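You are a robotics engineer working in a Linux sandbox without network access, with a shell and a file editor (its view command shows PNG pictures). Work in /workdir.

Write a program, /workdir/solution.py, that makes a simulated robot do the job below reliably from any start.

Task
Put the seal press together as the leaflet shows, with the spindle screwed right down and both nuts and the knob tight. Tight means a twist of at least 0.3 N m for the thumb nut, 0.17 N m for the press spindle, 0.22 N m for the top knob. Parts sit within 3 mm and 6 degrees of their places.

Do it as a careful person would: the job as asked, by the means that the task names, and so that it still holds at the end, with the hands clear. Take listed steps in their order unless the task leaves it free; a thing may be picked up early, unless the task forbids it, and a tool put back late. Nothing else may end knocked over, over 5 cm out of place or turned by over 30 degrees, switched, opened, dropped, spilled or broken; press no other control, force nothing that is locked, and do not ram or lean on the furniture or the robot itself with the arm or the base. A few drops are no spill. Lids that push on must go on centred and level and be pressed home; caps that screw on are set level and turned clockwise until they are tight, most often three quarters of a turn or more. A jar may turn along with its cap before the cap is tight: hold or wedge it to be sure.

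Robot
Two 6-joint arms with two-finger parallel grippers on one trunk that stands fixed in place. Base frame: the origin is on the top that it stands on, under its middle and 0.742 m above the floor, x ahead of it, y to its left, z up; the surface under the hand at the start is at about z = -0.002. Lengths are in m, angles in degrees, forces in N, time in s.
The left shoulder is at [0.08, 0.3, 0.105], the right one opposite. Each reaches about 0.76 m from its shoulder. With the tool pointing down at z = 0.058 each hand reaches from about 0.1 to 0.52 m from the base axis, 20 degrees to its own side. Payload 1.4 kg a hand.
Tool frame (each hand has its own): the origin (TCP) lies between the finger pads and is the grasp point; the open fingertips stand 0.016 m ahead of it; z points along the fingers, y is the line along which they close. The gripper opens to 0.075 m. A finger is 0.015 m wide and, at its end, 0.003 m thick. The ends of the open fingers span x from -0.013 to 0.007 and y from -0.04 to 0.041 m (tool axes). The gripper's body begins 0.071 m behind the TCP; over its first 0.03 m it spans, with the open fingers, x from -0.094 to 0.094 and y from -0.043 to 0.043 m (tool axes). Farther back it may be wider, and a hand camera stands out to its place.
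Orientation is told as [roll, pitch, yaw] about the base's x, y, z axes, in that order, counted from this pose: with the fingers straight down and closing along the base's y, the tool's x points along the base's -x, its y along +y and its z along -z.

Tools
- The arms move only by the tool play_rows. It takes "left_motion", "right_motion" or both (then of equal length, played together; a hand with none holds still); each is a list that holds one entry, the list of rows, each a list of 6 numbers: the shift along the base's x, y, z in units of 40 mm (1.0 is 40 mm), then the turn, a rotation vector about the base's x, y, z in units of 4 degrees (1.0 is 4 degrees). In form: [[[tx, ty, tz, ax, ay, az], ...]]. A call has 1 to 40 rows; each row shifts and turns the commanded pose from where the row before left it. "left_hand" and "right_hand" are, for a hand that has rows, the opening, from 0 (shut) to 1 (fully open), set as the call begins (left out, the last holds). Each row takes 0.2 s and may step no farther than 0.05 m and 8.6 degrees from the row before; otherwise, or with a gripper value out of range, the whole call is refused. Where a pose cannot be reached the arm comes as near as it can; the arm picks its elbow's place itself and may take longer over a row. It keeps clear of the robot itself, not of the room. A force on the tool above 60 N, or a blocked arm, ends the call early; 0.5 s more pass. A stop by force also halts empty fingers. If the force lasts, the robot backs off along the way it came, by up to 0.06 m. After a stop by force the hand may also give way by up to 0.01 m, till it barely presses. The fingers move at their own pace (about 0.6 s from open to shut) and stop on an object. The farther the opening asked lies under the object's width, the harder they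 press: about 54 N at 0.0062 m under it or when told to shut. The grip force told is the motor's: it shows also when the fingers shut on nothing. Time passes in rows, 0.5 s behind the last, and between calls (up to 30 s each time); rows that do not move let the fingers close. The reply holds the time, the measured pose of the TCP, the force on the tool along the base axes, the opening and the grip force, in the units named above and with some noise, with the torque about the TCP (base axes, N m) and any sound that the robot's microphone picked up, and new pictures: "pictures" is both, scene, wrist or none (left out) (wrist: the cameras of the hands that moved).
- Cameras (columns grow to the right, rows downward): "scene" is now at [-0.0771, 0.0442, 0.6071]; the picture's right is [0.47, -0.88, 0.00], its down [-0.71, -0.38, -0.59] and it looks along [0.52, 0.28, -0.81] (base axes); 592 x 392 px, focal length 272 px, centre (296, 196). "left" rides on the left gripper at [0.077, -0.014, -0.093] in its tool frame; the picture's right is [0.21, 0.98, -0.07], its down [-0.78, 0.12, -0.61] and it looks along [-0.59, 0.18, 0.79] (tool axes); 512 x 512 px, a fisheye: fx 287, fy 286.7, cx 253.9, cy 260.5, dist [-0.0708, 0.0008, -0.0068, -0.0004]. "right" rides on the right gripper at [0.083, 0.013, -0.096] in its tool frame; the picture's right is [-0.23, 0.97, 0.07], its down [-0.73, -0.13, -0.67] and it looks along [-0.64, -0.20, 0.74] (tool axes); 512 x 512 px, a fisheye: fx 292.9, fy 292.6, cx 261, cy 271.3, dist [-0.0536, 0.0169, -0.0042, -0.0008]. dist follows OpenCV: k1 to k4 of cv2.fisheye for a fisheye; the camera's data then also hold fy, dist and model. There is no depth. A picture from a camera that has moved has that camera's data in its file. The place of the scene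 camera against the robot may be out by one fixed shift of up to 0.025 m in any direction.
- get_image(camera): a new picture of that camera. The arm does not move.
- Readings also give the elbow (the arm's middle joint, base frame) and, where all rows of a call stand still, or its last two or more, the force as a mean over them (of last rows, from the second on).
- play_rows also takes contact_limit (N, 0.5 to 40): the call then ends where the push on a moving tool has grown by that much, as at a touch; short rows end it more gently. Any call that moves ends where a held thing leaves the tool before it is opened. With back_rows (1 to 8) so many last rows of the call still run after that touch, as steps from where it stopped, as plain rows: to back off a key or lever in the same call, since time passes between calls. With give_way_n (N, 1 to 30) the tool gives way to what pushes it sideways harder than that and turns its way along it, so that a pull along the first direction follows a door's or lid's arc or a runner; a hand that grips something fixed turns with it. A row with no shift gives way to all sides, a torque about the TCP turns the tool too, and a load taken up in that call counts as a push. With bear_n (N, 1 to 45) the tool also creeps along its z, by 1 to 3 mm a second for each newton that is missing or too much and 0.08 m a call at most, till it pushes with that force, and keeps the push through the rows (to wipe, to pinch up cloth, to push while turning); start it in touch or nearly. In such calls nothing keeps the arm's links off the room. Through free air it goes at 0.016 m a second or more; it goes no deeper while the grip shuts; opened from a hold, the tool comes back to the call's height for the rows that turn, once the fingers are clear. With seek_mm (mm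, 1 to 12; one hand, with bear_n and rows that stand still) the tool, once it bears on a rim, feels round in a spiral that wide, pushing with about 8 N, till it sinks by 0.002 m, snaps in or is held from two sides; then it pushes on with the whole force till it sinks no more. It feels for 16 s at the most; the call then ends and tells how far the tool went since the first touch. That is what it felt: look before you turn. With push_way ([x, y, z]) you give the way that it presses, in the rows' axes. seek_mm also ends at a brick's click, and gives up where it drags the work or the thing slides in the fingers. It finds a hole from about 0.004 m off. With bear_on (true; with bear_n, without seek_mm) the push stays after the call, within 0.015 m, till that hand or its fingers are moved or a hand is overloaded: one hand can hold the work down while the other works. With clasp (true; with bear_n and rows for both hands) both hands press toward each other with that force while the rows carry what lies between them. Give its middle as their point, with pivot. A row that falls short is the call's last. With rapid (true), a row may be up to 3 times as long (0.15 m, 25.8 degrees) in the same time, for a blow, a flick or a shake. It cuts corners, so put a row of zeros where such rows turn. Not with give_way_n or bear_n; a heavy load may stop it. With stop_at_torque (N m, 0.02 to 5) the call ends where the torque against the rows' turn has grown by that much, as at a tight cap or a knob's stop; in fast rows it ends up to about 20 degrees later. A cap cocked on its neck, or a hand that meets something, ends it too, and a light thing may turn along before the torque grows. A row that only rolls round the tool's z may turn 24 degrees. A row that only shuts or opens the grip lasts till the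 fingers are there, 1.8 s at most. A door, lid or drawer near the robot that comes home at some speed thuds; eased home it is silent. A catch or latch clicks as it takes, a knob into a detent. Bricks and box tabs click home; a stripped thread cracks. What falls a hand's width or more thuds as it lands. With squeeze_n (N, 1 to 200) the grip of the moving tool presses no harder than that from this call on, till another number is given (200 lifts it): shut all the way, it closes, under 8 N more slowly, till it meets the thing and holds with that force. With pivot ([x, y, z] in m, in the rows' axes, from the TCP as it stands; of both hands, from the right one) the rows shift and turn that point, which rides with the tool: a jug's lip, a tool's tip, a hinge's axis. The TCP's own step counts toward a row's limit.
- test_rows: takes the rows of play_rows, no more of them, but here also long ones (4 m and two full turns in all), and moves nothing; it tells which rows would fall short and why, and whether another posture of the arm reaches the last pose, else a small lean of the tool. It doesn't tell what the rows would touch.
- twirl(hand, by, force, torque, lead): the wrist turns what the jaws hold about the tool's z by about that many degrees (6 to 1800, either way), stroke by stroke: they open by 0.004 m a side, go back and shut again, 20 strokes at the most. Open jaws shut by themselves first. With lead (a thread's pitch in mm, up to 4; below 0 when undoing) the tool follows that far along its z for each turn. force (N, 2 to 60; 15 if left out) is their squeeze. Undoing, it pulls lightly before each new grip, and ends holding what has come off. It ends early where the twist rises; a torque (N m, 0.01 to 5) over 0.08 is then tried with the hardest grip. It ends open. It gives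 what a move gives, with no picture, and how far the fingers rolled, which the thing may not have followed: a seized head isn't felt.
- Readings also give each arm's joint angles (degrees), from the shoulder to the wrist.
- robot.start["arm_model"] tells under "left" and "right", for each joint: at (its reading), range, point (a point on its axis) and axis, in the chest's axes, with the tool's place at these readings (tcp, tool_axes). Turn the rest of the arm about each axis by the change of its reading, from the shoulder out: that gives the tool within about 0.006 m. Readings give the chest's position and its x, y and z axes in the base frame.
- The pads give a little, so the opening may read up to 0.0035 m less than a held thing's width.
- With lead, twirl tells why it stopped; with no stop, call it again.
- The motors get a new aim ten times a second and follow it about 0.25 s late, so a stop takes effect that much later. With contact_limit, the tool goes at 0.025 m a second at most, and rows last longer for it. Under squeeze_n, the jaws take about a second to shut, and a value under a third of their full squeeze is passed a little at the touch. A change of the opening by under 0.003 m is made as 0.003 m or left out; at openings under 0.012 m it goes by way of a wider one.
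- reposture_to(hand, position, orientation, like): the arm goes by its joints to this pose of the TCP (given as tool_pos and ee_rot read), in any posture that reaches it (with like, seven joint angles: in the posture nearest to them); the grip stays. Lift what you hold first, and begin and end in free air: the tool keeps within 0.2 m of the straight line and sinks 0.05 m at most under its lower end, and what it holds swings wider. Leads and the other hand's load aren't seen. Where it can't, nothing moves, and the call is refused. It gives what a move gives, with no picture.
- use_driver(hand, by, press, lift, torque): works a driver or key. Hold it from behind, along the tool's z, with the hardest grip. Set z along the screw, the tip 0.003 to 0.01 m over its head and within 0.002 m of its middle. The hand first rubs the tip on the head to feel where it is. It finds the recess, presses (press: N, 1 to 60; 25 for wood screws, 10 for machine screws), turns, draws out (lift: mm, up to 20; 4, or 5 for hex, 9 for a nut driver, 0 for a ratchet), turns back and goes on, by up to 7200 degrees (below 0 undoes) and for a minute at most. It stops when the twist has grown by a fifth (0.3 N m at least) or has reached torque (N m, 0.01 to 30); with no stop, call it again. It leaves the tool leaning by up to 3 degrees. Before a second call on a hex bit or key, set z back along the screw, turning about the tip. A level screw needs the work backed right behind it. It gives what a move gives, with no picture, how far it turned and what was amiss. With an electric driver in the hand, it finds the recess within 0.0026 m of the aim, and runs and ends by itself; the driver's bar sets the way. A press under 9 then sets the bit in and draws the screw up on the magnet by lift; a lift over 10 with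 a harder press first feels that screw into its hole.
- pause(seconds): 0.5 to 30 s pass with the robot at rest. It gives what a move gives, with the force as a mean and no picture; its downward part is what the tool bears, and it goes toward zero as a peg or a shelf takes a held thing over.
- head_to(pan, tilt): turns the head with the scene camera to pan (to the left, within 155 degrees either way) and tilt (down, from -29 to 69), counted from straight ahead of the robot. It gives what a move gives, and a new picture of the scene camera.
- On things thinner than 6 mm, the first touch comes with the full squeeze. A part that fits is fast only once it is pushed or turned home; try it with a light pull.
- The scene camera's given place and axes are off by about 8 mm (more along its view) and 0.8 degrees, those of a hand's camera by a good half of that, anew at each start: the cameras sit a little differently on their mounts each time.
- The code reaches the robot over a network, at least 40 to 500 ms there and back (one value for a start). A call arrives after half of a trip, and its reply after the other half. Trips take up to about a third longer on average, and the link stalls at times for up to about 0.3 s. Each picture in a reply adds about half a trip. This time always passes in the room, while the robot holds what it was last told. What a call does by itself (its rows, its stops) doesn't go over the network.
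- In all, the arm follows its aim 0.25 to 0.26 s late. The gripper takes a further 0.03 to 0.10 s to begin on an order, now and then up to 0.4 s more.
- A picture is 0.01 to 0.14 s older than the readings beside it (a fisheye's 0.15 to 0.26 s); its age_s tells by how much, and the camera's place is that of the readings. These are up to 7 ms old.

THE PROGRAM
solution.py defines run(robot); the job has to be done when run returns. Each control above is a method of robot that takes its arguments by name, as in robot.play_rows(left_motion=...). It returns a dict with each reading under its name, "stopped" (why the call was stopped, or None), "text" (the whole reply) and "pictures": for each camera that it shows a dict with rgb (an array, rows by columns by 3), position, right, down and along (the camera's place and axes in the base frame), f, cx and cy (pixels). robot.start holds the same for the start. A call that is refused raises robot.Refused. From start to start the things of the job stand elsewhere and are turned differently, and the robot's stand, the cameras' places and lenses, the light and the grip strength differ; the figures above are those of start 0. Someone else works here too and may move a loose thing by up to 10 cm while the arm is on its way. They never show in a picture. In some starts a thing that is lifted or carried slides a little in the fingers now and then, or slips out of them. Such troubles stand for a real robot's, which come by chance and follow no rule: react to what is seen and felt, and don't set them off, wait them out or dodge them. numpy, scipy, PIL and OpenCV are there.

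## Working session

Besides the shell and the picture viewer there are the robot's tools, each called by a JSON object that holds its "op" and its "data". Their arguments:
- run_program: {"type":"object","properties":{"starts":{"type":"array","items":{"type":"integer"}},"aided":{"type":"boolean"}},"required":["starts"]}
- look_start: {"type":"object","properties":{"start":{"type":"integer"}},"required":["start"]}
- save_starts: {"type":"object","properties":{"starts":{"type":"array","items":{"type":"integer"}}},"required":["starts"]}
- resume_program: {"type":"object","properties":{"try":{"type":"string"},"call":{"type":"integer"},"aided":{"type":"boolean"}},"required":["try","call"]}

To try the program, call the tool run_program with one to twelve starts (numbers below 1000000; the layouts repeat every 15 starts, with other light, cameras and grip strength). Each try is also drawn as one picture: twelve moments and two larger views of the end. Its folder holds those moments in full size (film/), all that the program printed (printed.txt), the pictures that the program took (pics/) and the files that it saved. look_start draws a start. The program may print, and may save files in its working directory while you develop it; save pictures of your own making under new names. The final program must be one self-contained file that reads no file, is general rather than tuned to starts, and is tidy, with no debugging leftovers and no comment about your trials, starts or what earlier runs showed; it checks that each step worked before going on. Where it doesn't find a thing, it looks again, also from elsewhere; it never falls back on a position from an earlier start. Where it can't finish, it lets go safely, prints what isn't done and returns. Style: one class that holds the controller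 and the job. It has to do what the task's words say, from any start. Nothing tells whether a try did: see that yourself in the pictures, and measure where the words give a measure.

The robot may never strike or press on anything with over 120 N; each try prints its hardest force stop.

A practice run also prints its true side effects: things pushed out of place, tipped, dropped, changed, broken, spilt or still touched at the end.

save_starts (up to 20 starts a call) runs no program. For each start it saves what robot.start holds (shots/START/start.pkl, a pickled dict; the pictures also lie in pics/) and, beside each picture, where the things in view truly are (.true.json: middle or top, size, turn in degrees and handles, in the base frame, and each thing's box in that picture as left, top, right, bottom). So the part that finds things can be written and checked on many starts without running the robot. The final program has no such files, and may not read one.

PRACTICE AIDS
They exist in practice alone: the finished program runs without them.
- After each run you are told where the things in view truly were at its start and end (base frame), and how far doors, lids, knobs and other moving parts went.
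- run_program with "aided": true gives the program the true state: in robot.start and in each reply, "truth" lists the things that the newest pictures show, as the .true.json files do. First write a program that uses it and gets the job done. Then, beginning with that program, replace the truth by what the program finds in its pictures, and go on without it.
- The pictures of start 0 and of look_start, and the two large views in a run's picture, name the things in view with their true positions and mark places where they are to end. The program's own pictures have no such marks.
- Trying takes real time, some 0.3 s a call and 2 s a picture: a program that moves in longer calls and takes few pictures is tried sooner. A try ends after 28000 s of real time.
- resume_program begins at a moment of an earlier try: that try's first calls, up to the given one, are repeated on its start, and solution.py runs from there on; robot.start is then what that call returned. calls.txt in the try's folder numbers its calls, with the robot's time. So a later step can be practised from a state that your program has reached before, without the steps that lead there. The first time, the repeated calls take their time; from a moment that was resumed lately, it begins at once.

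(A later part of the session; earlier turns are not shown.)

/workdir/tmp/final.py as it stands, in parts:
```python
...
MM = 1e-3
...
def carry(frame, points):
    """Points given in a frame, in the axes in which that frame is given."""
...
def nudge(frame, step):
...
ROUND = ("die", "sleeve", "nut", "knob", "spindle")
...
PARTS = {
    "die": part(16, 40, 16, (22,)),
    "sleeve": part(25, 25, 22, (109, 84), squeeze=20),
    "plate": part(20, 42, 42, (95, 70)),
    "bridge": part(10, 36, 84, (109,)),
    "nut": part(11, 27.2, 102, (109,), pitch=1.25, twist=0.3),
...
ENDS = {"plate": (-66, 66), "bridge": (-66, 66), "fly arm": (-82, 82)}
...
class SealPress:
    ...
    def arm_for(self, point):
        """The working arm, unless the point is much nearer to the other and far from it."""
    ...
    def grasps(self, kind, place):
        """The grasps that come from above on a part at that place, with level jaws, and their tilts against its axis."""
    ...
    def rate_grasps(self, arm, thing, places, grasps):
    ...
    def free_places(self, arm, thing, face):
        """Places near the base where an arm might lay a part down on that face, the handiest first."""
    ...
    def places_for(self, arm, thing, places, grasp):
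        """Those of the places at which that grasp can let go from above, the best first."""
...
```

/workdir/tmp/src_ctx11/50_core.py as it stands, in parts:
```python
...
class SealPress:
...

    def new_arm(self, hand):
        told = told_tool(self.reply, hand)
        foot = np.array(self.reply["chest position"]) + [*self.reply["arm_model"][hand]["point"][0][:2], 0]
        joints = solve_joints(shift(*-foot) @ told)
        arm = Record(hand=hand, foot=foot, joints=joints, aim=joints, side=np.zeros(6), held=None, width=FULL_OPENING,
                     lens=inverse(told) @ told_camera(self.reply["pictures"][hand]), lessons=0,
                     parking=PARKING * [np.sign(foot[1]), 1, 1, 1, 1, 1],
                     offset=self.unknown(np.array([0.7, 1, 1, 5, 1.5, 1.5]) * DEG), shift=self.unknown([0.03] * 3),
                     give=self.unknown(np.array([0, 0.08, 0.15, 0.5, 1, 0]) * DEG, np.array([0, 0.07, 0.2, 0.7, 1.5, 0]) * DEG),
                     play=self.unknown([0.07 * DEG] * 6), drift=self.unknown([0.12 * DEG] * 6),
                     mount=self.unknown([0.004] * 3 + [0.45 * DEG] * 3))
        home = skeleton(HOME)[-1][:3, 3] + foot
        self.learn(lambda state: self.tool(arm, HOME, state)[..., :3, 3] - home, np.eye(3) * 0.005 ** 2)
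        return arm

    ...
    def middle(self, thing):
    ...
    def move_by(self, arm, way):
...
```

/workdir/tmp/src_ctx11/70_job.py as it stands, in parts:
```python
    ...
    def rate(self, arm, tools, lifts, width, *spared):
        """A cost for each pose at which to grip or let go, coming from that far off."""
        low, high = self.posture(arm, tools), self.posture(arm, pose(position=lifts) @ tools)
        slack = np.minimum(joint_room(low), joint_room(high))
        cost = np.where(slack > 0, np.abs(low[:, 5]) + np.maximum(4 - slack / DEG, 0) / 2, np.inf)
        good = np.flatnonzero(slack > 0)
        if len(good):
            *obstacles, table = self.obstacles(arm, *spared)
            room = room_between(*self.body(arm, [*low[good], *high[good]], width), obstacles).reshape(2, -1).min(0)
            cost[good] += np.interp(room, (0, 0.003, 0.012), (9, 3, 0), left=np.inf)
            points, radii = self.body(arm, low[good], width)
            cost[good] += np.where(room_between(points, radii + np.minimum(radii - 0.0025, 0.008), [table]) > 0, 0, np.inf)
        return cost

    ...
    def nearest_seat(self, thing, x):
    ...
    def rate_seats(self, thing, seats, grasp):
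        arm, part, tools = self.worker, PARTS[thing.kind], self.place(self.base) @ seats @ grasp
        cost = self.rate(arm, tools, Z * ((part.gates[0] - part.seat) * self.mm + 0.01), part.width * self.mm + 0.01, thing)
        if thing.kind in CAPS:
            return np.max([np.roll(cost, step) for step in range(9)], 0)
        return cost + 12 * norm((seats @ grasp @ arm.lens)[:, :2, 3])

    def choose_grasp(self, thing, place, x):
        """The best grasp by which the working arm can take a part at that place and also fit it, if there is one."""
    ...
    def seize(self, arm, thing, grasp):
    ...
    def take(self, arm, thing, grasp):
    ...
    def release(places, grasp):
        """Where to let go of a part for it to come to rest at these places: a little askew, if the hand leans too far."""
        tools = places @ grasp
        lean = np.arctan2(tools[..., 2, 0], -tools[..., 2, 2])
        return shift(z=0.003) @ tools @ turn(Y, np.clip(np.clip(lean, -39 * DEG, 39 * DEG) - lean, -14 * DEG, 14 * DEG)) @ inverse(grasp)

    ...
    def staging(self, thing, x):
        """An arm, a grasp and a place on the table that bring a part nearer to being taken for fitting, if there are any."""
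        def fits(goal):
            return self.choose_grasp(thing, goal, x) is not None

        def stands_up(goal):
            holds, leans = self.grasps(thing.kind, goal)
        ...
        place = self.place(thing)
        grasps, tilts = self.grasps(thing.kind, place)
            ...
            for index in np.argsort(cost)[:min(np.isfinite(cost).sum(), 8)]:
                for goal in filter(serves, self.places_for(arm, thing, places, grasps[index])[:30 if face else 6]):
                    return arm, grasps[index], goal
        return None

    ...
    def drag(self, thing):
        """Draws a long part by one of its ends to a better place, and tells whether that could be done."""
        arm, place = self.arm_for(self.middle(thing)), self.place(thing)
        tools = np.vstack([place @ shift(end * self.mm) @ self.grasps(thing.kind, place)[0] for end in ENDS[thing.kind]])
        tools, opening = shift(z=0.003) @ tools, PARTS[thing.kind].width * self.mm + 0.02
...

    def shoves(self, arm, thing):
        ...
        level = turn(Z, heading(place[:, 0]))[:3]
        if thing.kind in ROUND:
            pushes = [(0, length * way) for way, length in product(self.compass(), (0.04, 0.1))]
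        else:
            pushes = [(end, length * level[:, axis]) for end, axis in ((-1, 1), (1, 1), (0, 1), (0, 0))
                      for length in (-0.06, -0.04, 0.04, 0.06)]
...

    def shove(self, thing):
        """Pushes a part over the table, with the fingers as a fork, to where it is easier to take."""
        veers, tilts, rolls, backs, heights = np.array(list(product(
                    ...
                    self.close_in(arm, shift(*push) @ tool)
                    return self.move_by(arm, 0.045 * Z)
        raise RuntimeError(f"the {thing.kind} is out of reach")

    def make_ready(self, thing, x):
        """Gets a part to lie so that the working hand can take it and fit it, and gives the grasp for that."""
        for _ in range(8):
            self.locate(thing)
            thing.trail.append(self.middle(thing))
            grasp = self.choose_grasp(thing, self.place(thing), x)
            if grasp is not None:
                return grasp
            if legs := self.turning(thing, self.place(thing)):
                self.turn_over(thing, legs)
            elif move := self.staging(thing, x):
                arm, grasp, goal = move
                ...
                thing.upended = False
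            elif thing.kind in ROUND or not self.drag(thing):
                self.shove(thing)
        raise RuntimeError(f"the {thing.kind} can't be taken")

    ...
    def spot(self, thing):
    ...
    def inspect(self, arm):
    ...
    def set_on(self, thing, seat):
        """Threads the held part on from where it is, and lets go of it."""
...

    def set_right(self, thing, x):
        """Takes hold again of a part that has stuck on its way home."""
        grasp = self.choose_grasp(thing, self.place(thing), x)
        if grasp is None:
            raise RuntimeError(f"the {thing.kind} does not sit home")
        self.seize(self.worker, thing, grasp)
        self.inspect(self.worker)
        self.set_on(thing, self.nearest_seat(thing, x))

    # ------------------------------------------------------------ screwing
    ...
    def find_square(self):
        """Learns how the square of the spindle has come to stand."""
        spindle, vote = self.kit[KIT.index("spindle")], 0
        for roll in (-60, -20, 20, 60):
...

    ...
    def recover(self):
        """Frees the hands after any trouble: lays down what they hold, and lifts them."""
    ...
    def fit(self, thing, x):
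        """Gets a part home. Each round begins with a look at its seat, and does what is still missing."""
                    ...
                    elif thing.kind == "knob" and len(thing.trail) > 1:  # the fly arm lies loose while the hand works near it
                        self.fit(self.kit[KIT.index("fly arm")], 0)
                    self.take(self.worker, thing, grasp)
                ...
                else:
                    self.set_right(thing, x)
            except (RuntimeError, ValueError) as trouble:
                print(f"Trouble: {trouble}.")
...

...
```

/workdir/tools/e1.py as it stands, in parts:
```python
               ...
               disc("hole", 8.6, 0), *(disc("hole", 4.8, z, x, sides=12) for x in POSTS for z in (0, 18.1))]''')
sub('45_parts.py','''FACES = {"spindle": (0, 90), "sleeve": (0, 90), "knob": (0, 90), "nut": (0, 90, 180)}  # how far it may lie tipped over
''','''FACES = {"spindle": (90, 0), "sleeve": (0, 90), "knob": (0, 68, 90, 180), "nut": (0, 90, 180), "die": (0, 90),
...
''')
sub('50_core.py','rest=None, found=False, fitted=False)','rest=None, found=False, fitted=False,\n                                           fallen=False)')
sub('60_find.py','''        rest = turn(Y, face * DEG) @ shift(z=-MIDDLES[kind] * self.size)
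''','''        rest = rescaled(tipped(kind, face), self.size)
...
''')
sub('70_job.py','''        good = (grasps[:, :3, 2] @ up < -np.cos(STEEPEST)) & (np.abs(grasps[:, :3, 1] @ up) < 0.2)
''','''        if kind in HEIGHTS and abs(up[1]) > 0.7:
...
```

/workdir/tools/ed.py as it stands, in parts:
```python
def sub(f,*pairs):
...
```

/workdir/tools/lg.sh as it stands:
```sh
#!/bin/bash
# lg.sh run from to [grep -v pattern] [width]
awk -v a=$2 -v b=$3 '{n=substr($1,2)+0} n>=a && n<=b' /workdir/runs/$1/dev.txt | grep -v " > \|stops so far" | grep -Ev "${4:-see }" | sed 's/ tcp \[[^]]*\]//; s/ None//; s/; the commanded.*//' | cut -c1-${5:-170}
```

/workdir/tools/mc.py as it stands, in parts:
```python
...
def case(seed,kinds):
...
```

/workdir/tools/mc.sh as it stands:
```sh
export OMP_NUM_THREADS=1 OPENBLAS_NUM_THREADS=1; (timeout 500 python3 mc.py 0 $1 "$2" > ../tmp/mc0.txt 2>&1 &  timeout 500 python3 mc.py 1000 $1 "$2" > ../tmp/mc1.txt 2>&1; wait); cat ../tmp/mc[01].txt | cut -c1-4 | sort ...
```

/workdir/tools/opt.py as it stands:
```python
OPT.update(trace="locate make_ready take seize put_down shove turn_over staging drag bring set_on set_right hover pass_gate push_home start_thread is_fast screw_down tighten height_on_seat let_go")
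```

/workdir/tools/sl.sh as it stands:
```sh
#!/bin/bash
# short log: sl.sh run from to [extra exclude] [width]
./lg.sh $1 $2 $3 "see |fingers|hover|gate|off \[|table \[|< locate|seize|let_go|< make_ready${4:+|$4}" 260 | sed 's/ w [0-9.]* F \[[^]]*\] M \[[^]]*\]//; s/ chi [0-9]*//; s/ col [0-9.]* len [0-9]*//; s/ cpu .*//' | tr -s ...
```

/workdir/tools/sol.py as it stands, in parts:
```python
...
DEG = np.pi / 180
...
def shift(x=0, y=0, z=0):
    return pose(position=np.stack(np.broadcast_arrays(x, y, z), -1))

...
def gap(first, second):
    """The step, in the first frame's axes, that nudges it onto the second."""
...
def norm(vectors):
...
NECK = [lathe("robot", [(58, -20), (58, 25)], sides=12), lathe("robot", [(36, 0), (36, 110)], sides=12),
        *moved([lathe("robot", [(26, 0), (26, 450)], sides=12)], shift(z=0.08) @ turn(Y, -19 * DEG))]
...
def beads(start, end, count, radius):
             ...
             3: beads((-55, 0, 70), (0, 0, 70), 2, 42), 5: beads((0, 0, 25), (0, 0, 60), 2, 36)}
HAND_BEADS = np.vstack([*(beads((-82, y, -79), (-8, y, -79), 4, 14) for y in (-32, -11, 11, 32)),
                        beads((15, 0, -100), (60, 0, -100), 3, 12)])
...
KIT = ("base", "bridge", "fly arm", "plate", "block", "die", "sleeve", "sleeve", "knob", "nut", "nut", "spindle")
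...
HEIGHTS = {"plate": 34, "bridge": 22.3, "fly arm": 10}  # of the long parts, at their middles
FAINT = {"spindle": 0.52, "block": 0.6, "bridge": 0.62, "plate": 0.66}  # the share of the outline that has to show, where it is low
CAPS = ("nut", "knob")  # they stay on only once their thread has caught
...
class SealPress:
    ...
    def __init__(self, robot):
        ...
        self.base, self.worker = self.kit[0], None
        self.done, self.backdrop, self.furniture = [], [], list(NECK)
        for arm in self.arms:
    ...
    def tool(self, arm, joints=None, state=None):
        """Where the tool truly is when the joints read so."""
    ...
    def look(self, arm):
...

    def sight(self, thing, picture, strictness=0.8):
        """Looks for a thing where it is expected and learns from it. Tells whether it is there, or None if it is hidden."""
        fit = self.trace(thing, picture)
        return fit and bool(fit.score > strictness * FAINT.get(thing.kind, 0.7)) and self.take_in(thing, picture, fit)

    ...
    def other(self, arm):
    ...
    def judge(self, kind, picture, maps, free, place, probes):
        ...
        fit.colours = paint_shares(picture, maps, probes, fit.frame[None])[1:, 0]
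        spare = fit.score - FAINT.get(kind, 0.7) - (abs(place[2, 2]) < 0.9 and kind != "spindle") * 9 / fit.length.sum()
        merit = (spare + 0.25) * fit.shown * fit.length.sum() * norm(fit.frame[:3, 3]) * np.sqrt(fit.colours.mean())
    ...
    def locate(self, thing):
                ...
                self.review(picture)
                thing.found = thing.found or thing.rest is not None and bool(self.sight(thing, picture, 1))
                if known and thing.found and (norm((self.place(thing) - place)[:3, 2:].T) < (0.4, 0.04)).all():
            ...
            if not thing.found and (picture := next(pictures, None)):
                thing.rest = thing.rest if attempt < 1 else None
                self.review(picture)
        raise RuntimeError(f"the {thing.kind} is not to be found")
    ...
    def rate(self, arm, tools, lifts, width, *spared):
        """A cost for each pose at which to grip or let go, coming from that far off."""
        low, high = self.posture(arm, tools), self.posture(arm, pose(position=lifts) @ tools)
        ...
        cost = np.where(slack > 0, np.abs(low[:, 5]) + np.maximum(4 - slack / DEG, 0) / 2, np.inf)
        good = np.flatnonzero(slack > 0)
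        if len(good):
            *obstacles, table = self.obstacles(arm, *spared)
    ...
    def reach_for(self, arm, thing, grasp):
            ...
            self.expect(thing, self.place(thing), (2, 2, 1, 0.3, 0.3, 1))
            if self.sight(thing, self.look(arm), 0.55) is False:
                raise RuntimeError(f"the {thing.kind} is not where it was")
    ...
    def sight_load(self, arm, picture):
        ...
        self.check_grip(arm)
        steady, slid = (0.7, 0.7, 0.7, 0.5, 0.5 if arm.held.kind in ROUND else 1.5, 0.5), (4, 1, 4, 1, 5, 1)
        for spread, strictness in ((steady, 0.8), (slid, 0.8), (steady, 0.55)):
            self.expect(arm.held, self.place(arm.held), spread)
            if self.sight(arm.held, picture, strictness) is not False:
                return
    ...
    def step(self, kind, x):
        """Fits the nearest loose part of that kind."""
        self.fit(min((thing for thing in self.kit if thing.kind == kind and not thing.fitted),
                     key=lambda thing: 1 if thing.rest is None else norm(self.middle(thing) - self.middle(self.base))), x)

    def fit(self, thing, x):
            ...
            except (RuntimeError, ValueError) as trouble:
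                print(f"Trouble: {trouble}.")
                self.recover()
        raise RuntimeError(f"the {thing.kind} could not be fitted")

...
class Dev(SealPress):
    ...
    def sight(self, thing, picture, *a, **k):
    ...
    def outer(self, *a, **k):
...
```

```bash
cd /workdir/tools && cat ed.py | head -30; python3 - <<'EOF'
from ed import *
sub('40_arm.py', 'beads((-82, y, -79), (-8, y, -79), 4, 14) for y in (-32, -11, 11, 32)', 'beads((-84, y, -64), (-8, y, -79), 4, 14) for y in (-34, -11, 11, 34)')
sub('45_parts.py', 'FAINT = {"spindle": 0.52, "block": 0.6, "bridge": 0.62, "plate": 0.66}  # the share of the outline that has to show, where it is low',
    'CLEAR = {**dict.fromkeys(KIT, 0.7), "spindle": 0.52, "block": 0.6, "bridge": 0.62, "plate": 0.66}  # how much outline has to show')
sub('50_core.py', 'def sight(self, thing, picture, strictness=0.8):', 'def sight(self, thing, picture, least=None):',
    'fit.score > strictness * FAINT.get(thing.kind, 0.7))', 'fit.score > (least or 0.8 * CLEAR[thing.kind]))',
    'self.done, self.backdrop, self.furniture = [], [], list(NECK)', 'self.done, self.snags, self.backdrop, self.furniture = [], [], [], list(NECK)')
sub('60_find.py', 'FAINT.get(kind, 0.7)', 'CLEAR[kind]', 'self.sight(thing, picture, 1)', 'self.sight(thing, picture, CLEAR[thing.kind])',
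    '''                thing.rest = thing.rest if attempt < 1 else None
''', '''                for other in self.kit:
                    if attempt and (other is thing or (thing.kind, other.kind) == ("spindle", "block")):
                        other.found, other.rest = False, None
''')
sub('70_job.py', 'self.sight(thing, self.look(arm), 0.55)', 'self.sight(thing, self.look(arm), 0.55 * CLEAR[thing.kind])',
    '(4, 1, 4, 1, 5, 1)', '(8, 1, 8, 1, 9, 1)',
    'for spread, strictness in ((steady, 0.8), (slid, 0.8), (steady, 0.55)):', 'for spread, least in ((steady, 0.55), (slid, 0.64), (steady, 0.55 * CLEAR[arm.held.kind])):',
    'self.sight(arm.held, picture, strictness)', 'self.sight(arm.held, picture, least)',
    '''        good = np.flatnonzero(slack > 0)
''', '''        snags = sum(norm(gap(snag, tools) / np.repeat([0.04, 20 * DEG], 3)) < 1 for snag in self.snags)
        cost += np.where(snags < 2, 4 * snags, np.inf)
        good = np.flatnonzero(np.isfinite(cost))
''',
    '''"""A cost for each pose at which to grip or let go, coming from that far off."""''', '''"""A cost for each pose at which to grip or let go, coming from that far off. Poses that led to trouble cost more."""''',
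    '''                print(f"Trouble: {trouble}.")
''', '''                print(f"Trouble: {trouble}.")
                self.snags += [self.tool(arm) for arm in self.arms if not (arm.held or thing.fitted)]
''',
    '''        """Fits the nearest loose part of that kind."""
''', '''        """Fits the nearest loose part of that kind."""
        self.snags = []
''')
EOF
grep -n "FAINT" ../src/*.py *.py | grep -v "^sol.py" | cut -c1-120; sed -i 's/        for t in self.kit:\n            t.__dict__.setdefault("fallen"/XX/' dev.py; sed -i 's/^        return p$/        self.__dict__.setdefault("snags", [])\n        return p/' dev.py; cat mc.py; cd .. && ./build.sh
```

```text
def sub(f,*pairs):
    p=f'/workdir/src/{f}' if '/' not in f else f'/workdir/{f}';s=open(p).read()
    for a,b in zip(pairs[::2],pairs[1::2]):
        assert s.count(a)==1,(f,s.count(a),a[:70]);s=s.replace(a,b)
    open(p,'w').write(s)
def meth(f,name,new):
    import re
    p=f'/workdir/src/{f}';s=open(p).read()
    m=re.search(r'^( *)def %s\(.*?(?=\n\n(?:\1(?:def |@|# ---)|\n))'%name,s+'\n\n\n',re.S|re.M);assert m,name
    open(p,'w').write(s[:m.start()]+new.strip('\n')+(s[m.end():] or '\n'))
db.py:5:    likely=score>FAINT.get(r['kind'],.7) and c['col'].min()>.22
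# Monte-Carlo test of the fetch planner with ideal actions:  mc.py seed count [kinds]
from sol import *
import copy
class Done(Exception):pass
class Ideal(SealPress):
    def locate(s,t):pass
    def train(s,a):pass
    def sight_all(s,*a):pass
    def view(s,*a,**k):pass
    def take(s,arm,t,g):s.acts.append(f"take {arm.hand[0]} {np.arccos(-(s.place(t)@g)[2,2].clip(-1,1))/DEG:.0f}/{np.arccos(-g[2,2].clip(-1,1))/DEG:.0f}");s.t=t
    def put_down(s,arm,goal):s.expect(s.t,goal,np.ones(6));s.acts.append(f"put {(s.middle(s.t)[:2]/MM).round()}")
    def travel(s,*a):pass
    def move_by(s,*a):pass
    def close_in(s,arm,T,*a):s.sl.append(T)
    def turn_over(s,t,legs):
        s.acts.append(f"turn {len(legs[0])}");s.expect(t,s.resting(t.kind,0,s.middle(t)[None],heading(s.place(t)[:,0]))[0],np.ones(6))
    def grip(s,*a):pass
    def drag(s,t):
        s.sl=[]
        if super().drag(t):s.acts.append(f'drag {(s.middle(t)[:2]/MM).round()}');return True
    def shoves(s,arm,t):
        for o in super().shoves(arm,t):s.o=o;yield o
    def shove(s,t):
        s.sl=[];super().shove(t);point,push=s.o;p=s.place(t)
        end=0 if t.kind in ROUND or abs(unit(push)@p[:3,0])>.5 else round((point-s.middle(t))@p[:3,0]/.045)
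        st=norm(push)/(1+abs(end));s.expect(t,shift(*st*unit(push))@p@turn(Z,st*end*(unit(push)@p[:3,1])/.045),np.ones(6))
        s.acts.append(f"shove {(push[:2]/MM).round()} e{end} tilt {np.arccos(-s.sl[0][2,2])/DEG:.0f} {'fork' if abs(s.sl[0][:3,1]@unit(push))<.4 else 'flat'}")
def state(f):
    j=Ideal.__new__(Ideal);j.__dict__.update(pickle.load(open(f,'rb'))[1]);j.acts=[];[(t.__dict__.setdefault('fallen',False),t.__dict__.setdefault('trail',[]),t.__dict__.setdefault('upended',False)) for t in j.kit];return j
def go(j,t,x,label):
    t0=time.process_time()
    m=j.middle(t);head=f"{label} {t.kind} face {np.arccos(j.place(t)[2,2].clip(-1,1))/DEG:.0f} at {(m[:2]/MM).round()} b {(carry(inverse(j.place(j.base)),m)[:2]/MM).round()} r {min(norm((m-a.foot)[:2]) for a in j.arms):.2f}"
    try:j.make_ready(t,x);r='ok'
    except RuntimeError as e:r='FAIL '+str(e)
    print(r,head,'|',', '.join(j.acts),f'{time.process_time()-t0:.0f}s',flush=True)
def case(seed,kinds):
    R=np.random.default_rng(seed)
    kind=R.choice(kinds);f=R.choice(sorted(glob.glob(f'../runs/01[89]_start*/mark_*_{kind.replace(" ","")}.pkl')));j=state(f)
    kind,x=STEPS[len(j.done)];t=[t for t in j.kit if t.kind==kind and not t.fitted][0]
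    face=90 if kind=='spindle' else R.choice(FACES[kind][1:] if os.environ.get('ODD') else [0,0,*FACES[kind]])
    while True:
        near=R.random()<.5
        p=carry(j.place(j.base),[R.uniform(-1,1)*(.16 if near else .45),R.uniform(-1,1)*(.09 if near else .21),0])
        P=j.resting(kind,face,p[None],R.uniform(0,7))[0]
        if os.environ.get('MOVED'):
            if t.rest is None:return case(seed+100000,kinds)
            p=j.middle(t)+(turn(Z,R.uniform(0,7))[:3,0])*R.choice([0,.06,.08,.1,.1]);P=j.resting(kind,FACES[kind][0],p[None],heading(j.place(t)[:,0])+R.uniform(-.5,.5))[0]
        rim=np.vstack([q.points[::4] for q in SHAPES[kind]])*j.size
        if j.within(p[None],.76 if os.environ.get('MOVED') else .69)[0] and p[0]>.06 and (np.abs(carry(inverse(j.place(j.base)),p)[:2])>[.12,.05]).any() and room_between(carry(P,rim)[None],0,j.obstacles(j.worker,t)[:-1])[0]>.001:break
    j.expect(t,P,np.ones(6));return j,t,x,f"#{seed} {f.split('/')[2][-2:]}"
if __name__=='__main__':
    if sys.argv[1].endswith('pkl'):
        for f in sys.argv[1:]:
            j=state(f);kind,x=STEPS[len(j.done)]
            for t in j.kit:
                if t.kind==kind and not t.fitted:j.acts=[];go(j,t,x,f[-30:])
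    else:
        for seed in range(int(sys.argv[1]),int(sys.argv[1])+int(sys.argv[2])):go(*case(seed,sys.argv[3].split(',') if len(sys.argv)>3 and sys.argv[3] else list(PARTS)))
```

```bash
cd /workdir/tools && sed -i 's/j.acts=\[\];\[(t.__dict__/j.acts=[];j.snags=[j.tool(j.worker,j.worker.parking)];[(t.__dict__/' mc.py && ./mc.sh 60 "" 200 10
```

```text
     14 FAIL
    106 ok #
sleeve can't be taken #11 33 sleeve face 90 at [ 498. -507.] b [-424. -148.] r 0.48 | shove [-4. 40.] e0 tilt 22 fork, shove [17. 36.] e0 tilt 8 flat, shove [17. 36.] e0 tilt 8 flat, shove [1
nut can't be taken #12 36 nut face 180 at [ 94. -150.] b [-346. 166.] r 0.15 | shove [ 0. 40.] e0 tilt 35 fork, shove [ 0. 40.] e0 tilt 22 fork, shove [35. 20.] e0 tilt 8 fork, shove [40. -0.
nut can't be taken #16 35 nut face 180 at [268. 237.] b [ 319. -191.] r 0.22 | shove [-15. -37.] e0 tilt 35 fork, shove [ 25. -31.] e0 tilt 22 fork, shove [-15. -37.] e0 tilt 22 fork, shove [
nut can't be taken #25 33 nut face 180 at [ 404. -132.] b [-42. -90.] r 0.38 | shove [40. 4.] e0 tilt 45 fork, shove [40. 4.] e0 tilt 8 flat, shove [-4. 40.] e0 tilt 8 fork, shove [17. 36.] e
knob can't be taken #32 32 knob face 90 at [147. -10.] b [154. 139.] r 0.30 | take r 15/105, put [185. -14.], take r 0/90, put [185. -14.], take r 0/90, put [185. -14.], take r 0/90, put [185
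die is out of reach #35 39 die face 90 at [742. 382.] b [ 402. -169.] r 0.69 | shove [-12. -38.] e0 tilt 55 fork, shove [ 9. -39.] e0 tilt 45 fork 3s
die can't be taken #49 39 die face 90 at [656. 539.] b [446. 4.] r 0.64 | shove [-29. -96.] e0 tilt 55 fork, shove [-96. 29.] e0 tilt 45 fork, shove [-9. 39.] e0 tilt 22 flat, shove [-9. 39.]
fly arm can't be taken #53 30 fly arm face 80 at [518. 214.] b [139. -71.] r 0.47 | shove [60. -3.] e1 tilt 22 flat, shove [-60. 2.] e-1 tilt 35 fork, shove [-60. 0.] e-1 tilt 35 fork, shove 
nut can't be taken #1002 40 nut face 90 at [294. 90.] b [-99. -68.] r 0.31 | shove [39. 10.] e0 tilt 8 fork, take l 0/90, put [216. 33.], take l 0/90, put [216. 33.], take l 0/90, put [216. 3
nut can't be taken #1024 39 nut face 180 at [485. 481.] b [281. 76.] r 0.46 | shove [ 38. -12.] e0 tilt 22 fork, shove [-29. -27.] e0 tilt 35 fork, shove [-38. 12.] e0 tilt 22 fork, shove [-2
```

{"op": "resume_program", "data": {"try": "036_start1105", "call": 719, "aided": true}}

```text
start 1105: the program ran to its end; ended at 1243 s after 29 calls; force stops 0; side effects: none; picture: runs/038_start1105/film.png
truly, at the start (base frame, m): counter die middle [0.096, 0.003, 0.005], turned -123.0 degrees; spring sleeve middle [0.167, 0.353, 0.013], turned -7.0 degrees; spring sleeve middle [0.654, 0.269, 0.013], turned 40.0 degrees; die plate middle [0.517, 0.397, 0.013], turned 158.0 degrees; press bridge middle [0.4, 0.494, 0.007], turned -173.0 degrees; fly arm middle [0.205, -0.097, 0.009], turned 61.0 degrees; thumb nut middle [0.17, 0.127, 0.004], turned 145.0 degrees; thumb nut middle [0.091, 0.115, 0.004], turned -99.0 degrees; press spindle middle [0.316, 0.027, 0.034], turned -170.0 degrees; top knob middle [0.255, 0.252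, 0.01], turned 85.0 degrees; spindle block middle [0.316, 0.027, 0.013], turned -156.0 degrees; leaflet middle [0.596, 0.014, 0.139], turned -135.0 degrees
truly, at the end (base frame, m): counter die middle [0.317, 0.21, 0.023], turned -121.0 degrees; spring sleeve middle [0.273, 0.167, 0.035], turned -136.0 degrees; spring sleeve middle [0.361, 0.254, 0.035], turned 25.0 degrees; die plate middle [0.317, 0.21, 0.055], turned -135.0 degrees; press bridge middle [0.317, 0.21, 0.091], turned -135.0 degrees; fly arm middle [0.317, 0.21, 0.136], turned 156.0 degrees; thumb nut middle [0.273, 0.167, 0.106], turned -94.0 degrees; thumb nut middle [0.361, 0.254, 0.106], turned 67.0 degrees; press spindle middle [0.317, 0.21, 0.106], turned 66.0 degrees; top knob middle [0.255, 0.252, 0.01], turned 85.0 degrees; spindle block middle [0.317, 0.026, 0.013], turned -156.0 degrees
Trouble: the knob is out of reach.
Trouble: the knob is out of reach.
Trouble: the knob is out of reach.
Trouble: the knob is out of reach.
Trouble: the knob is out of reach.
Trouble: the knob is out of reach.
Trouble: the knob is out of reach.
Trouble: the knob is out of reach.
Trouble: the knob is out of reach.
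Trouble: the knob is out of reach.
Trouble: the knob is out of reach.
Trouble: the knob is out of reach.
Trouble: the knob is out of reach.
Trouble: the knob is out of reach.
Stopped: the knob could not be fitted. Not fitted: knob
```

{"op": "resume_program", "data": {"try": "036_start85", "call": 556, "aided": true}}

```text
start 85: the program ran to its end; ended at 1448 s after 172 calls; force stops 0; side effects: none; picture: runs/039_start85/film.png
truly, at the start (base frame, m): counter die middle [0.096, 0.003, 0.005], turned -123.0 degrees; spring sleeve middle [0.167, 0.353, 0.013], turned -7.0 degrees; spring sleeve middle [0.654, 0.269, 0.013], turned 40.0 degrees; die plate middle [0.517, 0.397, 0.013], turned 158.0 degrees; press bridge middle [0.4, 0.494, 0.007], turned -173.0 degrees; fly arm middle [0.205, -0.097, 0.009], turned 61.0 degrees; thumb nut middle [0.17, 0.127, 0.004], turned 145.0 degrees; thumb nut middle [0.091, 0.115, 0.004], turned -99.0 degrees; press spindle middle [0.316, 0.027, 0.034], turned -170.0 degrees; top knob middle [0.255, 0.252, 0.01], turned 85.0 degrees; spindle block middle [0.316, 0.027, 0.013], turned -156.0 degrees; leaflet middle [0.596, 0.014, 0.139], turned -135.0 degrees
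truly, at the end (base frame, m): counter die middle [0.317, 0.211, 0.021], turned -90.0 degrees; spring sleeve middle [0.273, 0.167, 0.035], turned -112.0 degrees; spring sleeve middle [0.361, 0.255, 0.035], turned 29.0 degrees; die plate middle [0.316, 0.21, 0.055], turned -135.0 degrees; press bridge middle [0.317, 0.21, 0.091], turned -135.0 degrees; fly arm middle [0.317, 0.21, 0.136], turned 136.0 degrees; thumb nut middle [0.273, 0.167, 0.106], turned -106.0 degrees; thumb nut middle [0.361, 0.254, 0.106], turned 65.0 degrees; press spindle middle [0.317, 0.21, 0.106], turned 47.0 degrees; top knob middle [0.255, 0.252, 0.01], turned 85.0 degrees; spindle block middle [0.318, 0.025, 0.013], turned -156.0 degrees
Trouble: the knob is out of reach.
Trouble: the knob is out of reach.
Trouble: the knob is out of reach.
Trouble: the knob is out of reach.
Trouble: the knob is out of reach.
Trouble: the knob is out of reach.
Trouble: the knob is out of reach.
Trouble: the knob is out of reach.
Trouble: the knob is out of reach.
Trouble: the knob is out of reach.
Trouble: the knob is out of reach.
Trouble: the knob is out of reach.
Trouble: the knob is out of reach.
Trouble: the knob is out of reach.
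Stopped: the knob could not be fitted. Not fitted: knob
```

```bash
cd /workdir/tools && python3 - <<'EOF'
from ed import *
sub('70_job.py', 'np.minimum(radii - 0.0025, 0.008)', 'np.minimum(radii - 0.0025, 0.004)',
    'np.clip(lean, -39 * DEG, 39 * DEG)', 'np.clip(lean, -45 * DEG, 36 * DEG)',
    '''        return cost + 12 * norm((seats @ grasp @ arm.lens)[:, :2, 3])
''', '''        if thing.kind == "fly arm" and self.the("knob").rest is not None:  # its balls shouldn't bar the way to the knob
            balls = carry(seats, np.outer(ENDS["fly arm"], X) * self.mm) - self.spot(self.the("knob"))[:3, 3]
            cost += 100 * np.maximum(0.1 - norm(balls[..., :2]).min(1), 0)
        return cost + 12 * norm((seats @ grasp @ arm.lens)[:, :2, 3])
''',
    '''        arm, place = self.arm_for(self.middle(thing)), self.place(thing)
''', '''        if thing.kind in ROUND:
            return False
        arm, place = self.arm_for(self.middle(thing)), self.place(thing)
''',
    '''to where it is easier to take."""''', '''to a better place, and tells whether that could be done."""''',
    '''                    return self.move_by(arm, 0.045 * Z)
        raise RuntimeError(f"the {thing.kind} is out of reach")
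''', '''                    self.move_by(arm, 0.045 * Z)
                    return True
        return False

    def uncover(self, thing):
        """Takes the fly arm off again if it overhangs a part, and tells whether it did."""
        fly_arm = self.the("fly arm")
        if not fly_arm.fitted or norm(self.spot(thing)[:2, 3]) > 0.16:
            return False
        self.seize_again(fly_arm, 0)
        self.move_by(self.worker, 0.015 * Z)
        self.recover()
        return True
''',
    '''            elif thing.kind in ROUND or not self.drag(thing):
                self.shove(thing)
''', '''            elif not (self.drag(thing) or self.shove(thing) or self.uncover(thing)):
                break
''',
    '''    def set_right(self, thing, x):
        """Takes hold again of a part that has stuck on its way home."""
        grasp = self.choose_grasp(thing, self.place(thing), x)
        if grasp is None:
            raise RuntimeError(f"the {thing.kind} does not sit home")
        self.seize(self.worker, thing, grasp)
        self.inspect(self.worker)
        self.set_on(thing, self.nearest_seat(thing, x))
''', '''    def seize_again(self, thing, x):
        """Takes hold of a part that is on the press."""
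        grasp = self.choose_grasp(thing, self.place(thing), x)
        if grasp is None:
            raise RuntimeError(f"there is no room to take hold of the {thing.kind}")
        self.seize(self.worker, thing, grasp)
        self.inspect(self.worker)
''',
    '''                    self.set_right(thing, x)
''', '''                    self.seize_again(thing, x)
                    self.set_on(thing, self.nearest_seat(thing, x))
''',
    'self.kit[KIT.index("spindle")], 0', 'self.the("spindle"), 0',
    'self.fit(self.kit[KIT.index("fly arm")], 0)', 'self.fit(self.the("fly arm"), 0)')
sub('50_core.py', '''    def new_arm(self, hand):
''', '''    def the(self, kind):
        return self.kit[KIT.index(kind)]

    def new_arm(self, hand):
''')
sub('tools/mc.py', "s.sl=[];super().shove(t);point", "s.sl=[]\n        if not super().shove(t):return False\n        point", """else 'flat'}")\n""", """else 'flat'}");return True
    def uncover(s,t):
        f=s.the('fly arm')
        if f.fitted and norm(s.spot(t)[:2,3])<.16:f.fitted=False;f.rest=None;s.acts.append('UNCOVER');return True
""")
EOF
sed -i 's/set_right/seize_again uncover/' opt.py opt_base.py; cd .. && ./build.sh && cd tools && ./mc.sh 60 "" 220 10; grep -c UNCOVER ../tmp/mc[01].txt
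```

```text
      5 FAIL
    115 ok #
sleeve can't be taken #11 33 sleeve face 90 at [ 498. -507.] b [-424. -148.] r 0.48 | shove [-4. 40.] e0 tilt 22 fork, shove [17. 36.] e0 tilt 8 flat, shove [17. 36.] e0 tilt 8 flat, shove [17. 36.] e0 tilt 22 f
die can't be taken #35 39 die face 90 at [742. 382.] b [ 402. -169.] r 0.69 | shove [-12. -38.] e0 tilt 55 fork, shove [ 9. -39.] e0 tilt 45 fork 3s
die can't be taken #49 39 die face 90 at [656. 539.] b [446. 4.] r 0.64 | shove [-29. -96.] e0 tilt 55 fork, shove [-96. 29.] e0 tilt 45 fork, shove [-9. 39.] e0 tilt 22 flat, shove [-9. 39.] e0 tilt 35 flat, sh
fly arm can't be taken #53 30 fly arm face 80 at [518. 214.] b [139. -71.] r 0.47 | shove [60. -3.] e1 tilt 22 flat, shove [-60. 2.] e-1 tilt 35 fork, shove [-60. 0.] e-1 tilt 35 fork, shove [60. 1.] e1 tilt 8 f
plate can't be taken #1054 30 plate face 90 at [717. 409.] b [417. -72.] r 0.67 | shove [34. 21.] e-1 tilt 55 flat, shove [34. 21.] e0 tilt 55 flat 5s
../tmp/mc0.txt:0
../tmp/mc1.txt:0
```

```bash
cd /workdir/tools && cat > mcg.py <<'EOF'
from mc import *
for seed in map(int,sys.argv[1:]):
    j,t,x,l=case(seed,list(PARTS));P=j.place(t);G,T=j.grasps(t.kind,P);print(l,t.kind,j.worker.hand,j.size,(nudge(j.worker.lens,j.mean[j.worker.mount])[:3,3]/MM).round())
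    arm=j.worker;c=j.rate_grasps(arm,t,P,G);print((T/DEG).round()[np.isfinite(c)],c[np.isfinite(c)])
    for face in (0,90):
        F=j.free_places(arm,t,face);print('face',face,len(F),[(round(tt/DEG),len(j.places_for(arm,t,F,g))) for g,tt in zip(G,T) if abs(abs(tt)-face*DEG)<55*DEG][:12])
    out=[]
    for goal in F[:30]:
        h,le=j.grasps(t.kind,goal);out.append(j.rate_grasps(arm,t,goal,h[np.abs(le)<55*DEG]).min())
    print(np.array(out))
EOF
python3 mcg.py 11 49
```

```text
#11 33 sleeve right 1.0402628439468395 [ 75.   9. -96.]
[ 98. 105. 112. 120.] [2.03 1.53 0.68 1.01]
face 0 200 [(-52, 16), (-45, 25), (45, 70), (52, 69)]
face 90 200 [(-135, 9), (-128, 12), (-120, 34), (-112, 83), (-105, 135), (-98, 150), (-90, 146), (-82, 139), (-75, 131), (-68, 119), (-60, 107), (-52, 91)]
[ inf  inf 1.7   inf  inf 0.28 3.74  inf  inf 2.64  inf  inf 0.79 0.04 0.6   inf 2.61 0.82  inf 0.51  inf  inf  inf  inf  inf  inf  inf  inf  inf  inf]
#49 39 die left 1.0200129929516295 [ 72. -23. -93.]
[135.] [0.38]
face 0 200 [(-52, 10), (-45, 15), (45, 76), (52, 77)]
face 90 200 [(-135, 16), (-128, 22), (-120, 30), (-112, 54), (-105, 74), (-98, 106), (-90, 126), (-82, 121), (-75, 116), (-68, 104), (-60, 92), (-52, 80)]
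[ inf  inf  inf  inf 0.31  inf 0.91  inf  inf  inf 0.38  inf 0.15  inf  inf  inf  inf  inf 2.78 0.81  inf  inf 3.06  inf 0.24 0.27  inf 0.94  inf  inf]
```

```bash
cd /workdir/tools && python3 - <<'EOF'
from ed import *
sub('70_job.py', '''                for goal in filter(serves, self.places_for(arm, thing, places, grasps[index])[:30 if face else 6]):
''', '''                goals = self.places_for(arm, thing, places, grasps[index])
                for goal in filter(serves, goals[::len(goals) // 40 + 1] if face else goals[:6]):
''')
EOF
cd .. && ./build.sh && cd tools && ./mc.sh 70 "" 220 10; grep -c UNCOVER ../tmp/mc[01].txt
```

```text
      4 FAIL
    136 ok #
die can't be taken #35 39 die face 90 at [742. 382.] b [ 402. -169.] r 0.69 | shove [-12. -38.] e0 tilt 55 fork, shove [ 9. -39.] e0 tilt 45 fork 3s
fly arm can't be taken #53 30 fly arm face 80 at [518. 214.] b [139. -71.] r 0.47 | shove [60. -3.] e1 tilt 22 flat, shove [-60. 2.] e-1 tilt 35 fork, shove [-60. 0.] e-1 tilt 35 fork, shove [60. 1.] e1 tilt 8 f
bridge can't be taken #61 39 bridge face 90 at [715. 414.] b [ 403. -129.] r 0.66 | shove [60. 5.] e-1 tilt 55 flat, shove [ 3. -40.] e0 tilt 55 fork, shove [40. 3.] e-1 tilt 55 flat, shove [-5. 60.] e0 tilt 55 
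plate can't be taken #1054 30 plate face 90 at [717. 409.] b [417. -72.] r 0.67 | shove [34. 21.] e-1 tilt 55 flat, shove [34. 21.] e0 tilt 55 flat 5s
../tmp/mc0.txt:0
../tmp/mc1.txt:0
```

```bash
cd /workdir/tools && ./mc.sh 50 knob 220 10; grep -c UNCOVER ../tmp/mc[01].txt; cat ../tmp/mc[01].txt | grep -c shove
```

```text
    100 ok #
../tmp/mc0.txt:0
../tmp/mc1.txt:0
4
```

{"op": "resume_program", "data": {"try": "036_start1105", "call": 719, "aided": true}}

```text
start 1105: the program ran to its end; ended at 1479 s after 240 calls; force stops 0; side effects: none; picture: runs/040_start1105/film.png
truly, at the start (base frame, m): counter die middle [0.096, 0.003, 0.005], turned -123.0 degrees; spring sleeve middle [0.167, 0.353, 0.013], turned -7.0 degrees; spring sleeve middle [0.654, 0.269, 0.013], turned 40.0 degrees; die plate middle [0.517, 0.397, 0.013], turned 158.0 degrees; press bridge middle [0.4, 0.494, 0.007], turned -173.0 degrees; fly arm middle [0.205, -0.097, 0.009], turned 61.0 degrees; thumb nut middle [0.17, 0.127, 0.004], turned 145.0 degrees; thumb nut middle [0.091, 0.115, 0.004], turned -99.0 degrees; press spindle middle [0.316, 0.027, 0.034], turned -170.0 degrees; top knob middle [0.255, 0.252, 0.01], turned 85.0 degrees; spindle block middle [0.316, 0.027, 0.013], turned -156.0 degrees; leaflet middle [0.596, 0.014, 0.139], turned -135.0 degrees
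truly, at the end (base frame, m): counter die middle [0.317, 0.21, 0.023], turned -121.0 degrees; spring sleeve middle [0.273, 0.167, 0.035], turned -136.0 degrees; die plate middle [0.317, 0.21, 0.055], turned -135.0 degrees; press bridge middle [0.317, 0.21, 0.091], turned -135.0 degrees; fly arm middle [0.317, 0.21, 0.136], turned -120.0 degrees; thumb nut middle [0.273, 0.167, 0.106], turned -94.0 degrees; thumb nut middle [0.361, 0.254, 0.106], turned 67.0 degrees; press spindle middle [0.317, 0.21, 0.106], turned 66.0 degrees; top knob middle [0.317, 0.21, 0.147], turned -171.0 degrees; spindle block middle [0.317, 0.026, 0.013], turned -156.0 degrees
Trouble: the knob is not where it was.
The seal press is put together.
```

```bash
cd /workdir/tools && ./sl.sh 040_start1105 0 240 "FOUND|not found" 150 | head -40; grep "see fly arm" ../runs/040_start1105/dev.txt | sed 's/see.*true//' | awk '{k=$(NF-2)" "$(NF-4); if(k!=p)print; p=k}' | tail -14; grep -h "fly arm" /workdir/runs/0[23]*/dev.txt >/dev/null; python3 - <<'EOF'
import glob,re
out=[]
for f in sorted(glob.glob('/workdir/runs/0[1-4]*/dev.txt')):
    y={}
    for l in open(f):
        m=re.search(r'see (fly arm|spindle|knob) .*true \[\S+ \S+ (\S+)\] yaw (\S+)',l)
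        if m:y[m[1]]=float(m[3]),float(m[2])
    if len(y)==3 and y['knob'][1]>.1:out.append(int((y['fly arm'][0]-y['spindle'][0]+45)%90-45))
print(out)
EOF
```

```text
[0 1094s] resumed /workdir/runs/038_start1105/mark_0000_knob.pkl 0.0
[0 1094s] === MARK knob
[0 1094s] < height_on_seat [0.255 0.252 0.01] yaw 85.0 tilt 0
[2 1096s] < staging [0.255 0.252 0.01] yaw 85.0 tilt 0
[2 1096s] < drag False [0.255 0.252 0.01] yaw 85.0 tilt 0
[2 1096s] < shove False [0.255 0.252 0.01] yaw 85.0 tilt 0
[13 1118s] !!! TROUBLE @
[27 1135s] < put_down
[27 1135s] === MARK recovered
[27 1135s] < uncover True [0.255 0.252 0.01] yaw 85.0 tilt 0
[29 1139s] < height_on_seat [0.221 0.013 0.009] yaw 120.0 tilt 0
[50 1178s] < take part [-213. -71.4 36.5] tilt [0. 0.6] yaw 75.0 [0.219 0.011 0.042] yaw 120.0 tilt 0
[52 1187s] < bring [0. -0.3 127.] part [2.1 2.1 154.8] tilt [0.2 -0.7] yaw -161.0 [0.317 0.213 0.163] yaw -116.0 tilt 1
[75 1209s] < push_home part [-0.3 -0.6 127.2] tilt [0.2 0.4] yaw -160.7 [0.317 0.21 0.136] yaw -115.0 tilt 0
[77 1212s] < set_on [0.317 0.21 0.136] yaw -115.0 tilt 0
[79 1216s] < height_on_seat 0.0003 [0.317 0.21 0.136] yaw -115.0 tilt 0
[110 1247s] === MARK recovered
[110 1247s] < height_on_seat [0.269 0.303 0.01] yaw 85.0 tilt 0
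[136 1285s] < height_on_seat 0.0003 [0.317 0.21 0.136] yaw -120.0 tilt 0
[171 1321s] < take part [28.6 97.6 36.8] tilt [0.1 -0.2] yaw -44.7 [0.268 0.299 0.046] yaw 84.0 tilt 0
[173 1324s] < bring [0.4 -0.3 136.] part [-1.5 2.3 155.3] tilt [0.3 -0.4] yaw -55.6 [0.315 0.211 0.164] yaw 73.0 tilt 1
[185 1341s] < is_fast True part [1. 0.1 145.2] tilt [0.5 0.1] yaw 144.3 [0.317 0.21 0.153] yaw -89.0 tilt 0
[185 1341s] < start_thread part [1. 0.1 145.2] tilt [0.5 0.1] yaw 144.3 [0.317 0.21 0.153] yaw -89.0 tilt 0
[187 1344s] < set_on [0.317 0.21 0.153] yaw -89.0 tilt 0
[193 1356s] < height_on_seat 0.0060 [0.317 0.21 0.153] yaw -89.0 tilt 0
[229 1464s] STOPPED play_rows stopped in row 20 (left hand): the torque grew by the amount asked
[236 1472s] < tighten (0.1745,True) [0.317 0.21 0.147] yaw -171.0 tilt 0
[237 1474s] < screw_down [0.317 0.21 0.147] yaw -171.0 tilt 0
[239 1476s] < height_on_seat 0.0010 [0.317 0.21 0.147] yaw -171.0 tilt 0
[240 1479s] === MARK end
[2 1096s]    [0.317 0.21 0.136] yaw 156.0 tilt 0
[42 1169s]    [0.221 0.013 0.009] yaw 120.0 tilt 0
[50 1178s]   [0.219 0.011 0.042] yaw 120.0 tilt 0
[52 1187s]   [0.317 0.213 0.163] yaw -116.0 tilt 1
[54 1189s]     [0.318 0.21 0.154] yaw -115.0 tilt 1
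[56 1192s]     [0.318 0.21 0.156] yaw -115.0 tilt 0
[64 1199s]     [0.318 0.21 0.146] yaw -115.0 tilt 0
[66 1202s]     [0.317 0.21 0.147] yaw -116.0 tilt 1
[79 1216s]   [0.317 0.21 0.136] yaw -115.0 tilt 0
[132 1269s]    [0.317 0.21 0.136] yaw -120.0 tilt 0
[0, -2, 0, -2, 0, 0, -1, 0, 6, -1, 0, 0, 0, -1, -1, 1, -1, -1, 6, 1, -3, -1, 0, -1, 0, 0, -1, -1, 0, 2, 2, -1, -1, 1, 0, 0, -1, 1, 1, -1, 1, 0, 1, -1, 1, 0, -1, 0, 0, 0, 0, 0, 1, 0, -1, -2, 0, -1, 1, 0, 0, -6]
```

```bash
cd /workdir/tools && python3 - <<'EOF'
import glob,re
for f in sorted(glob.glob('/workdir/runs/0[1-4]*/dev.txt')):
    y={};H=[]
    for l in open(f):
        m=re.search(r'\[(\d+) .*see (fly arm|spindle|knob) .*true \[\S+ \S+ (\S+)\] yaw (\S+)',l)
        if m:
            y[m[2]]=float(m[4]),float(m[3])
            if m[2]=='fly arm' and float(m[3])>.11 and 'spindle' in y:
                d=int((y['fly arm'][0]-y['spindle'][0]+45)%90-45)
                if not H or H[-1][1]!=d:H.append((int(m[1]),d,float(m[3])))
        m=re.search(r'\[(\d+) .*MARK (knob|end)',l)
        if m:H.append((int(m[1]),m[2]))
    if len(y)==3 and y['knob'][1]>.1 and abs((y['fly arm'][0]-y['spindle'][0]+45)%90-45)>=3:print(f[14:28],H)
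EOF
python3 cl.py 040_start1105 29 79 112 | cut -c1-150 | awk 'NR%3==0' | head -12; python3 jt.py 040_start1105 left 7 79 135
```

```text
018_start40/de [(535, 1, 0.164), (564, 'knob'), (566, 1, 0.136), (580, 17, 0.136), (582, 6, 0.136), (641, 'end')]
024_start45/de [(0, 'knob'), (17, 6, 0.128), (256, 'end')]
027_start54/de [(572, -3, 0.159), (598, 'knob'), (600, -3, 0.135), (683, 'end')]
040_start1105/ [(0, 'knob'), (5, 0, 0.136), (52, -2, 0.163), (54, -1, 0.154), (66, -2, 0.147), (79, -1, 0.136), (132, -6, 0.136), (240, 'end')]
81 F [1.7, -1.1, 2.2] M [-0.08, -0.02, 0.02] tcp [-17.  35. 188.] spindle 36.6 [  5. -23.  13.] spindle 46.8 [-4. 23. 13.] spindle 50.3 [-4. 23. 13.]
84 F [0.0, 0.0, 2.0] M [0.02, 0.07, -0.06] tcp [-27.  63. 179.] spindle 43.3 [-12. -24.   2.] spindle 55.7 [ -4. -23.  13.] bridge 57.0 [  5. -23.  13
87 F [1.4, -0.9, 2.1] M [-0.03, 0.03, -0.06] tcp [-28.  68. 164.] spindle 39.8 [-22. -23.  -8.] nut 44.4 [ -4. -23.  13.] bridge 45.9 [ -4. -23.  13.]
90 F [1.1, -1.2, 2.1] M [-0.01, 0.08, -0.07] tcp [-28.  72. 151.] bridge 35.3 [ -4. -23.  13.] spindle 36.6 [-25. -26. -12.] bridge 40.7 [-11. -23.   
93 F [1.3, -0.6, 1.1] M [-0.03, 0.08, -0.03] tcp [-29.  76. 136.] bridge 30.8 [-11. -23.   5.] spindle 31.9 [-39. -27. -29.] bridge 35.4 [-18. -25.  -
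96 F [2.8, 0.5, 1.7] M [-0.03, 0.06, -0.03] tcp [-28.  80. 122.] spindle 27.6 [-47. -35. -38.] bridge 31.2 [-18. -25.  -5.] spindle 32.4 [-25. -26. -1
99 F [2.2, -0.5, 0.3] M [-0.03, 0.04, -0.04] tcp [-25.  85. 107.] spindle 26.5 [-56. -39. -47.] bridge 32.0 [  2. -32. -29.] spindle 33.4 [-38. -32. -
102 F [-1.5, -1.6, 2.3] M [0.04, -0.07, -0.03] tcp [-17.  74.  61.] bridge 9.8 [  2. -42. -56.] spindle 12.1 [-33. -34. -74.] bridge 14.1 [-31. -42. -
105 F [-1.3, -0.3, 1.7] M [-0.06, -0.13, 0.15] tcp [-19.  78.  57.] bridge 7.6 [  2. -48. -56.] spindle 10.9 [-31. -48. -56.] bridge 11.7 [-31. -48. -
108 F [1.0, 0.1, -1.4] M [-0.08, -0.01, -0.02] tcp [-17.  76.  86.] spindle 14.0 [-27. -45. -47.] spindle 14.4 [-31. -48. -56.] bridge 16.3 [-23. -41.
111 F [0.4, 0.2, -1.8] M [-0.03, -0.06, -0.03] tcp [-17.  77. 114.] spindle 15.0 [-23. -51. -38.] spindle 15.2 [-14. -44. -20.] bridge 16.1 [  4. -41.
 [-0.13 -0.01 -0.99  0.11]
```

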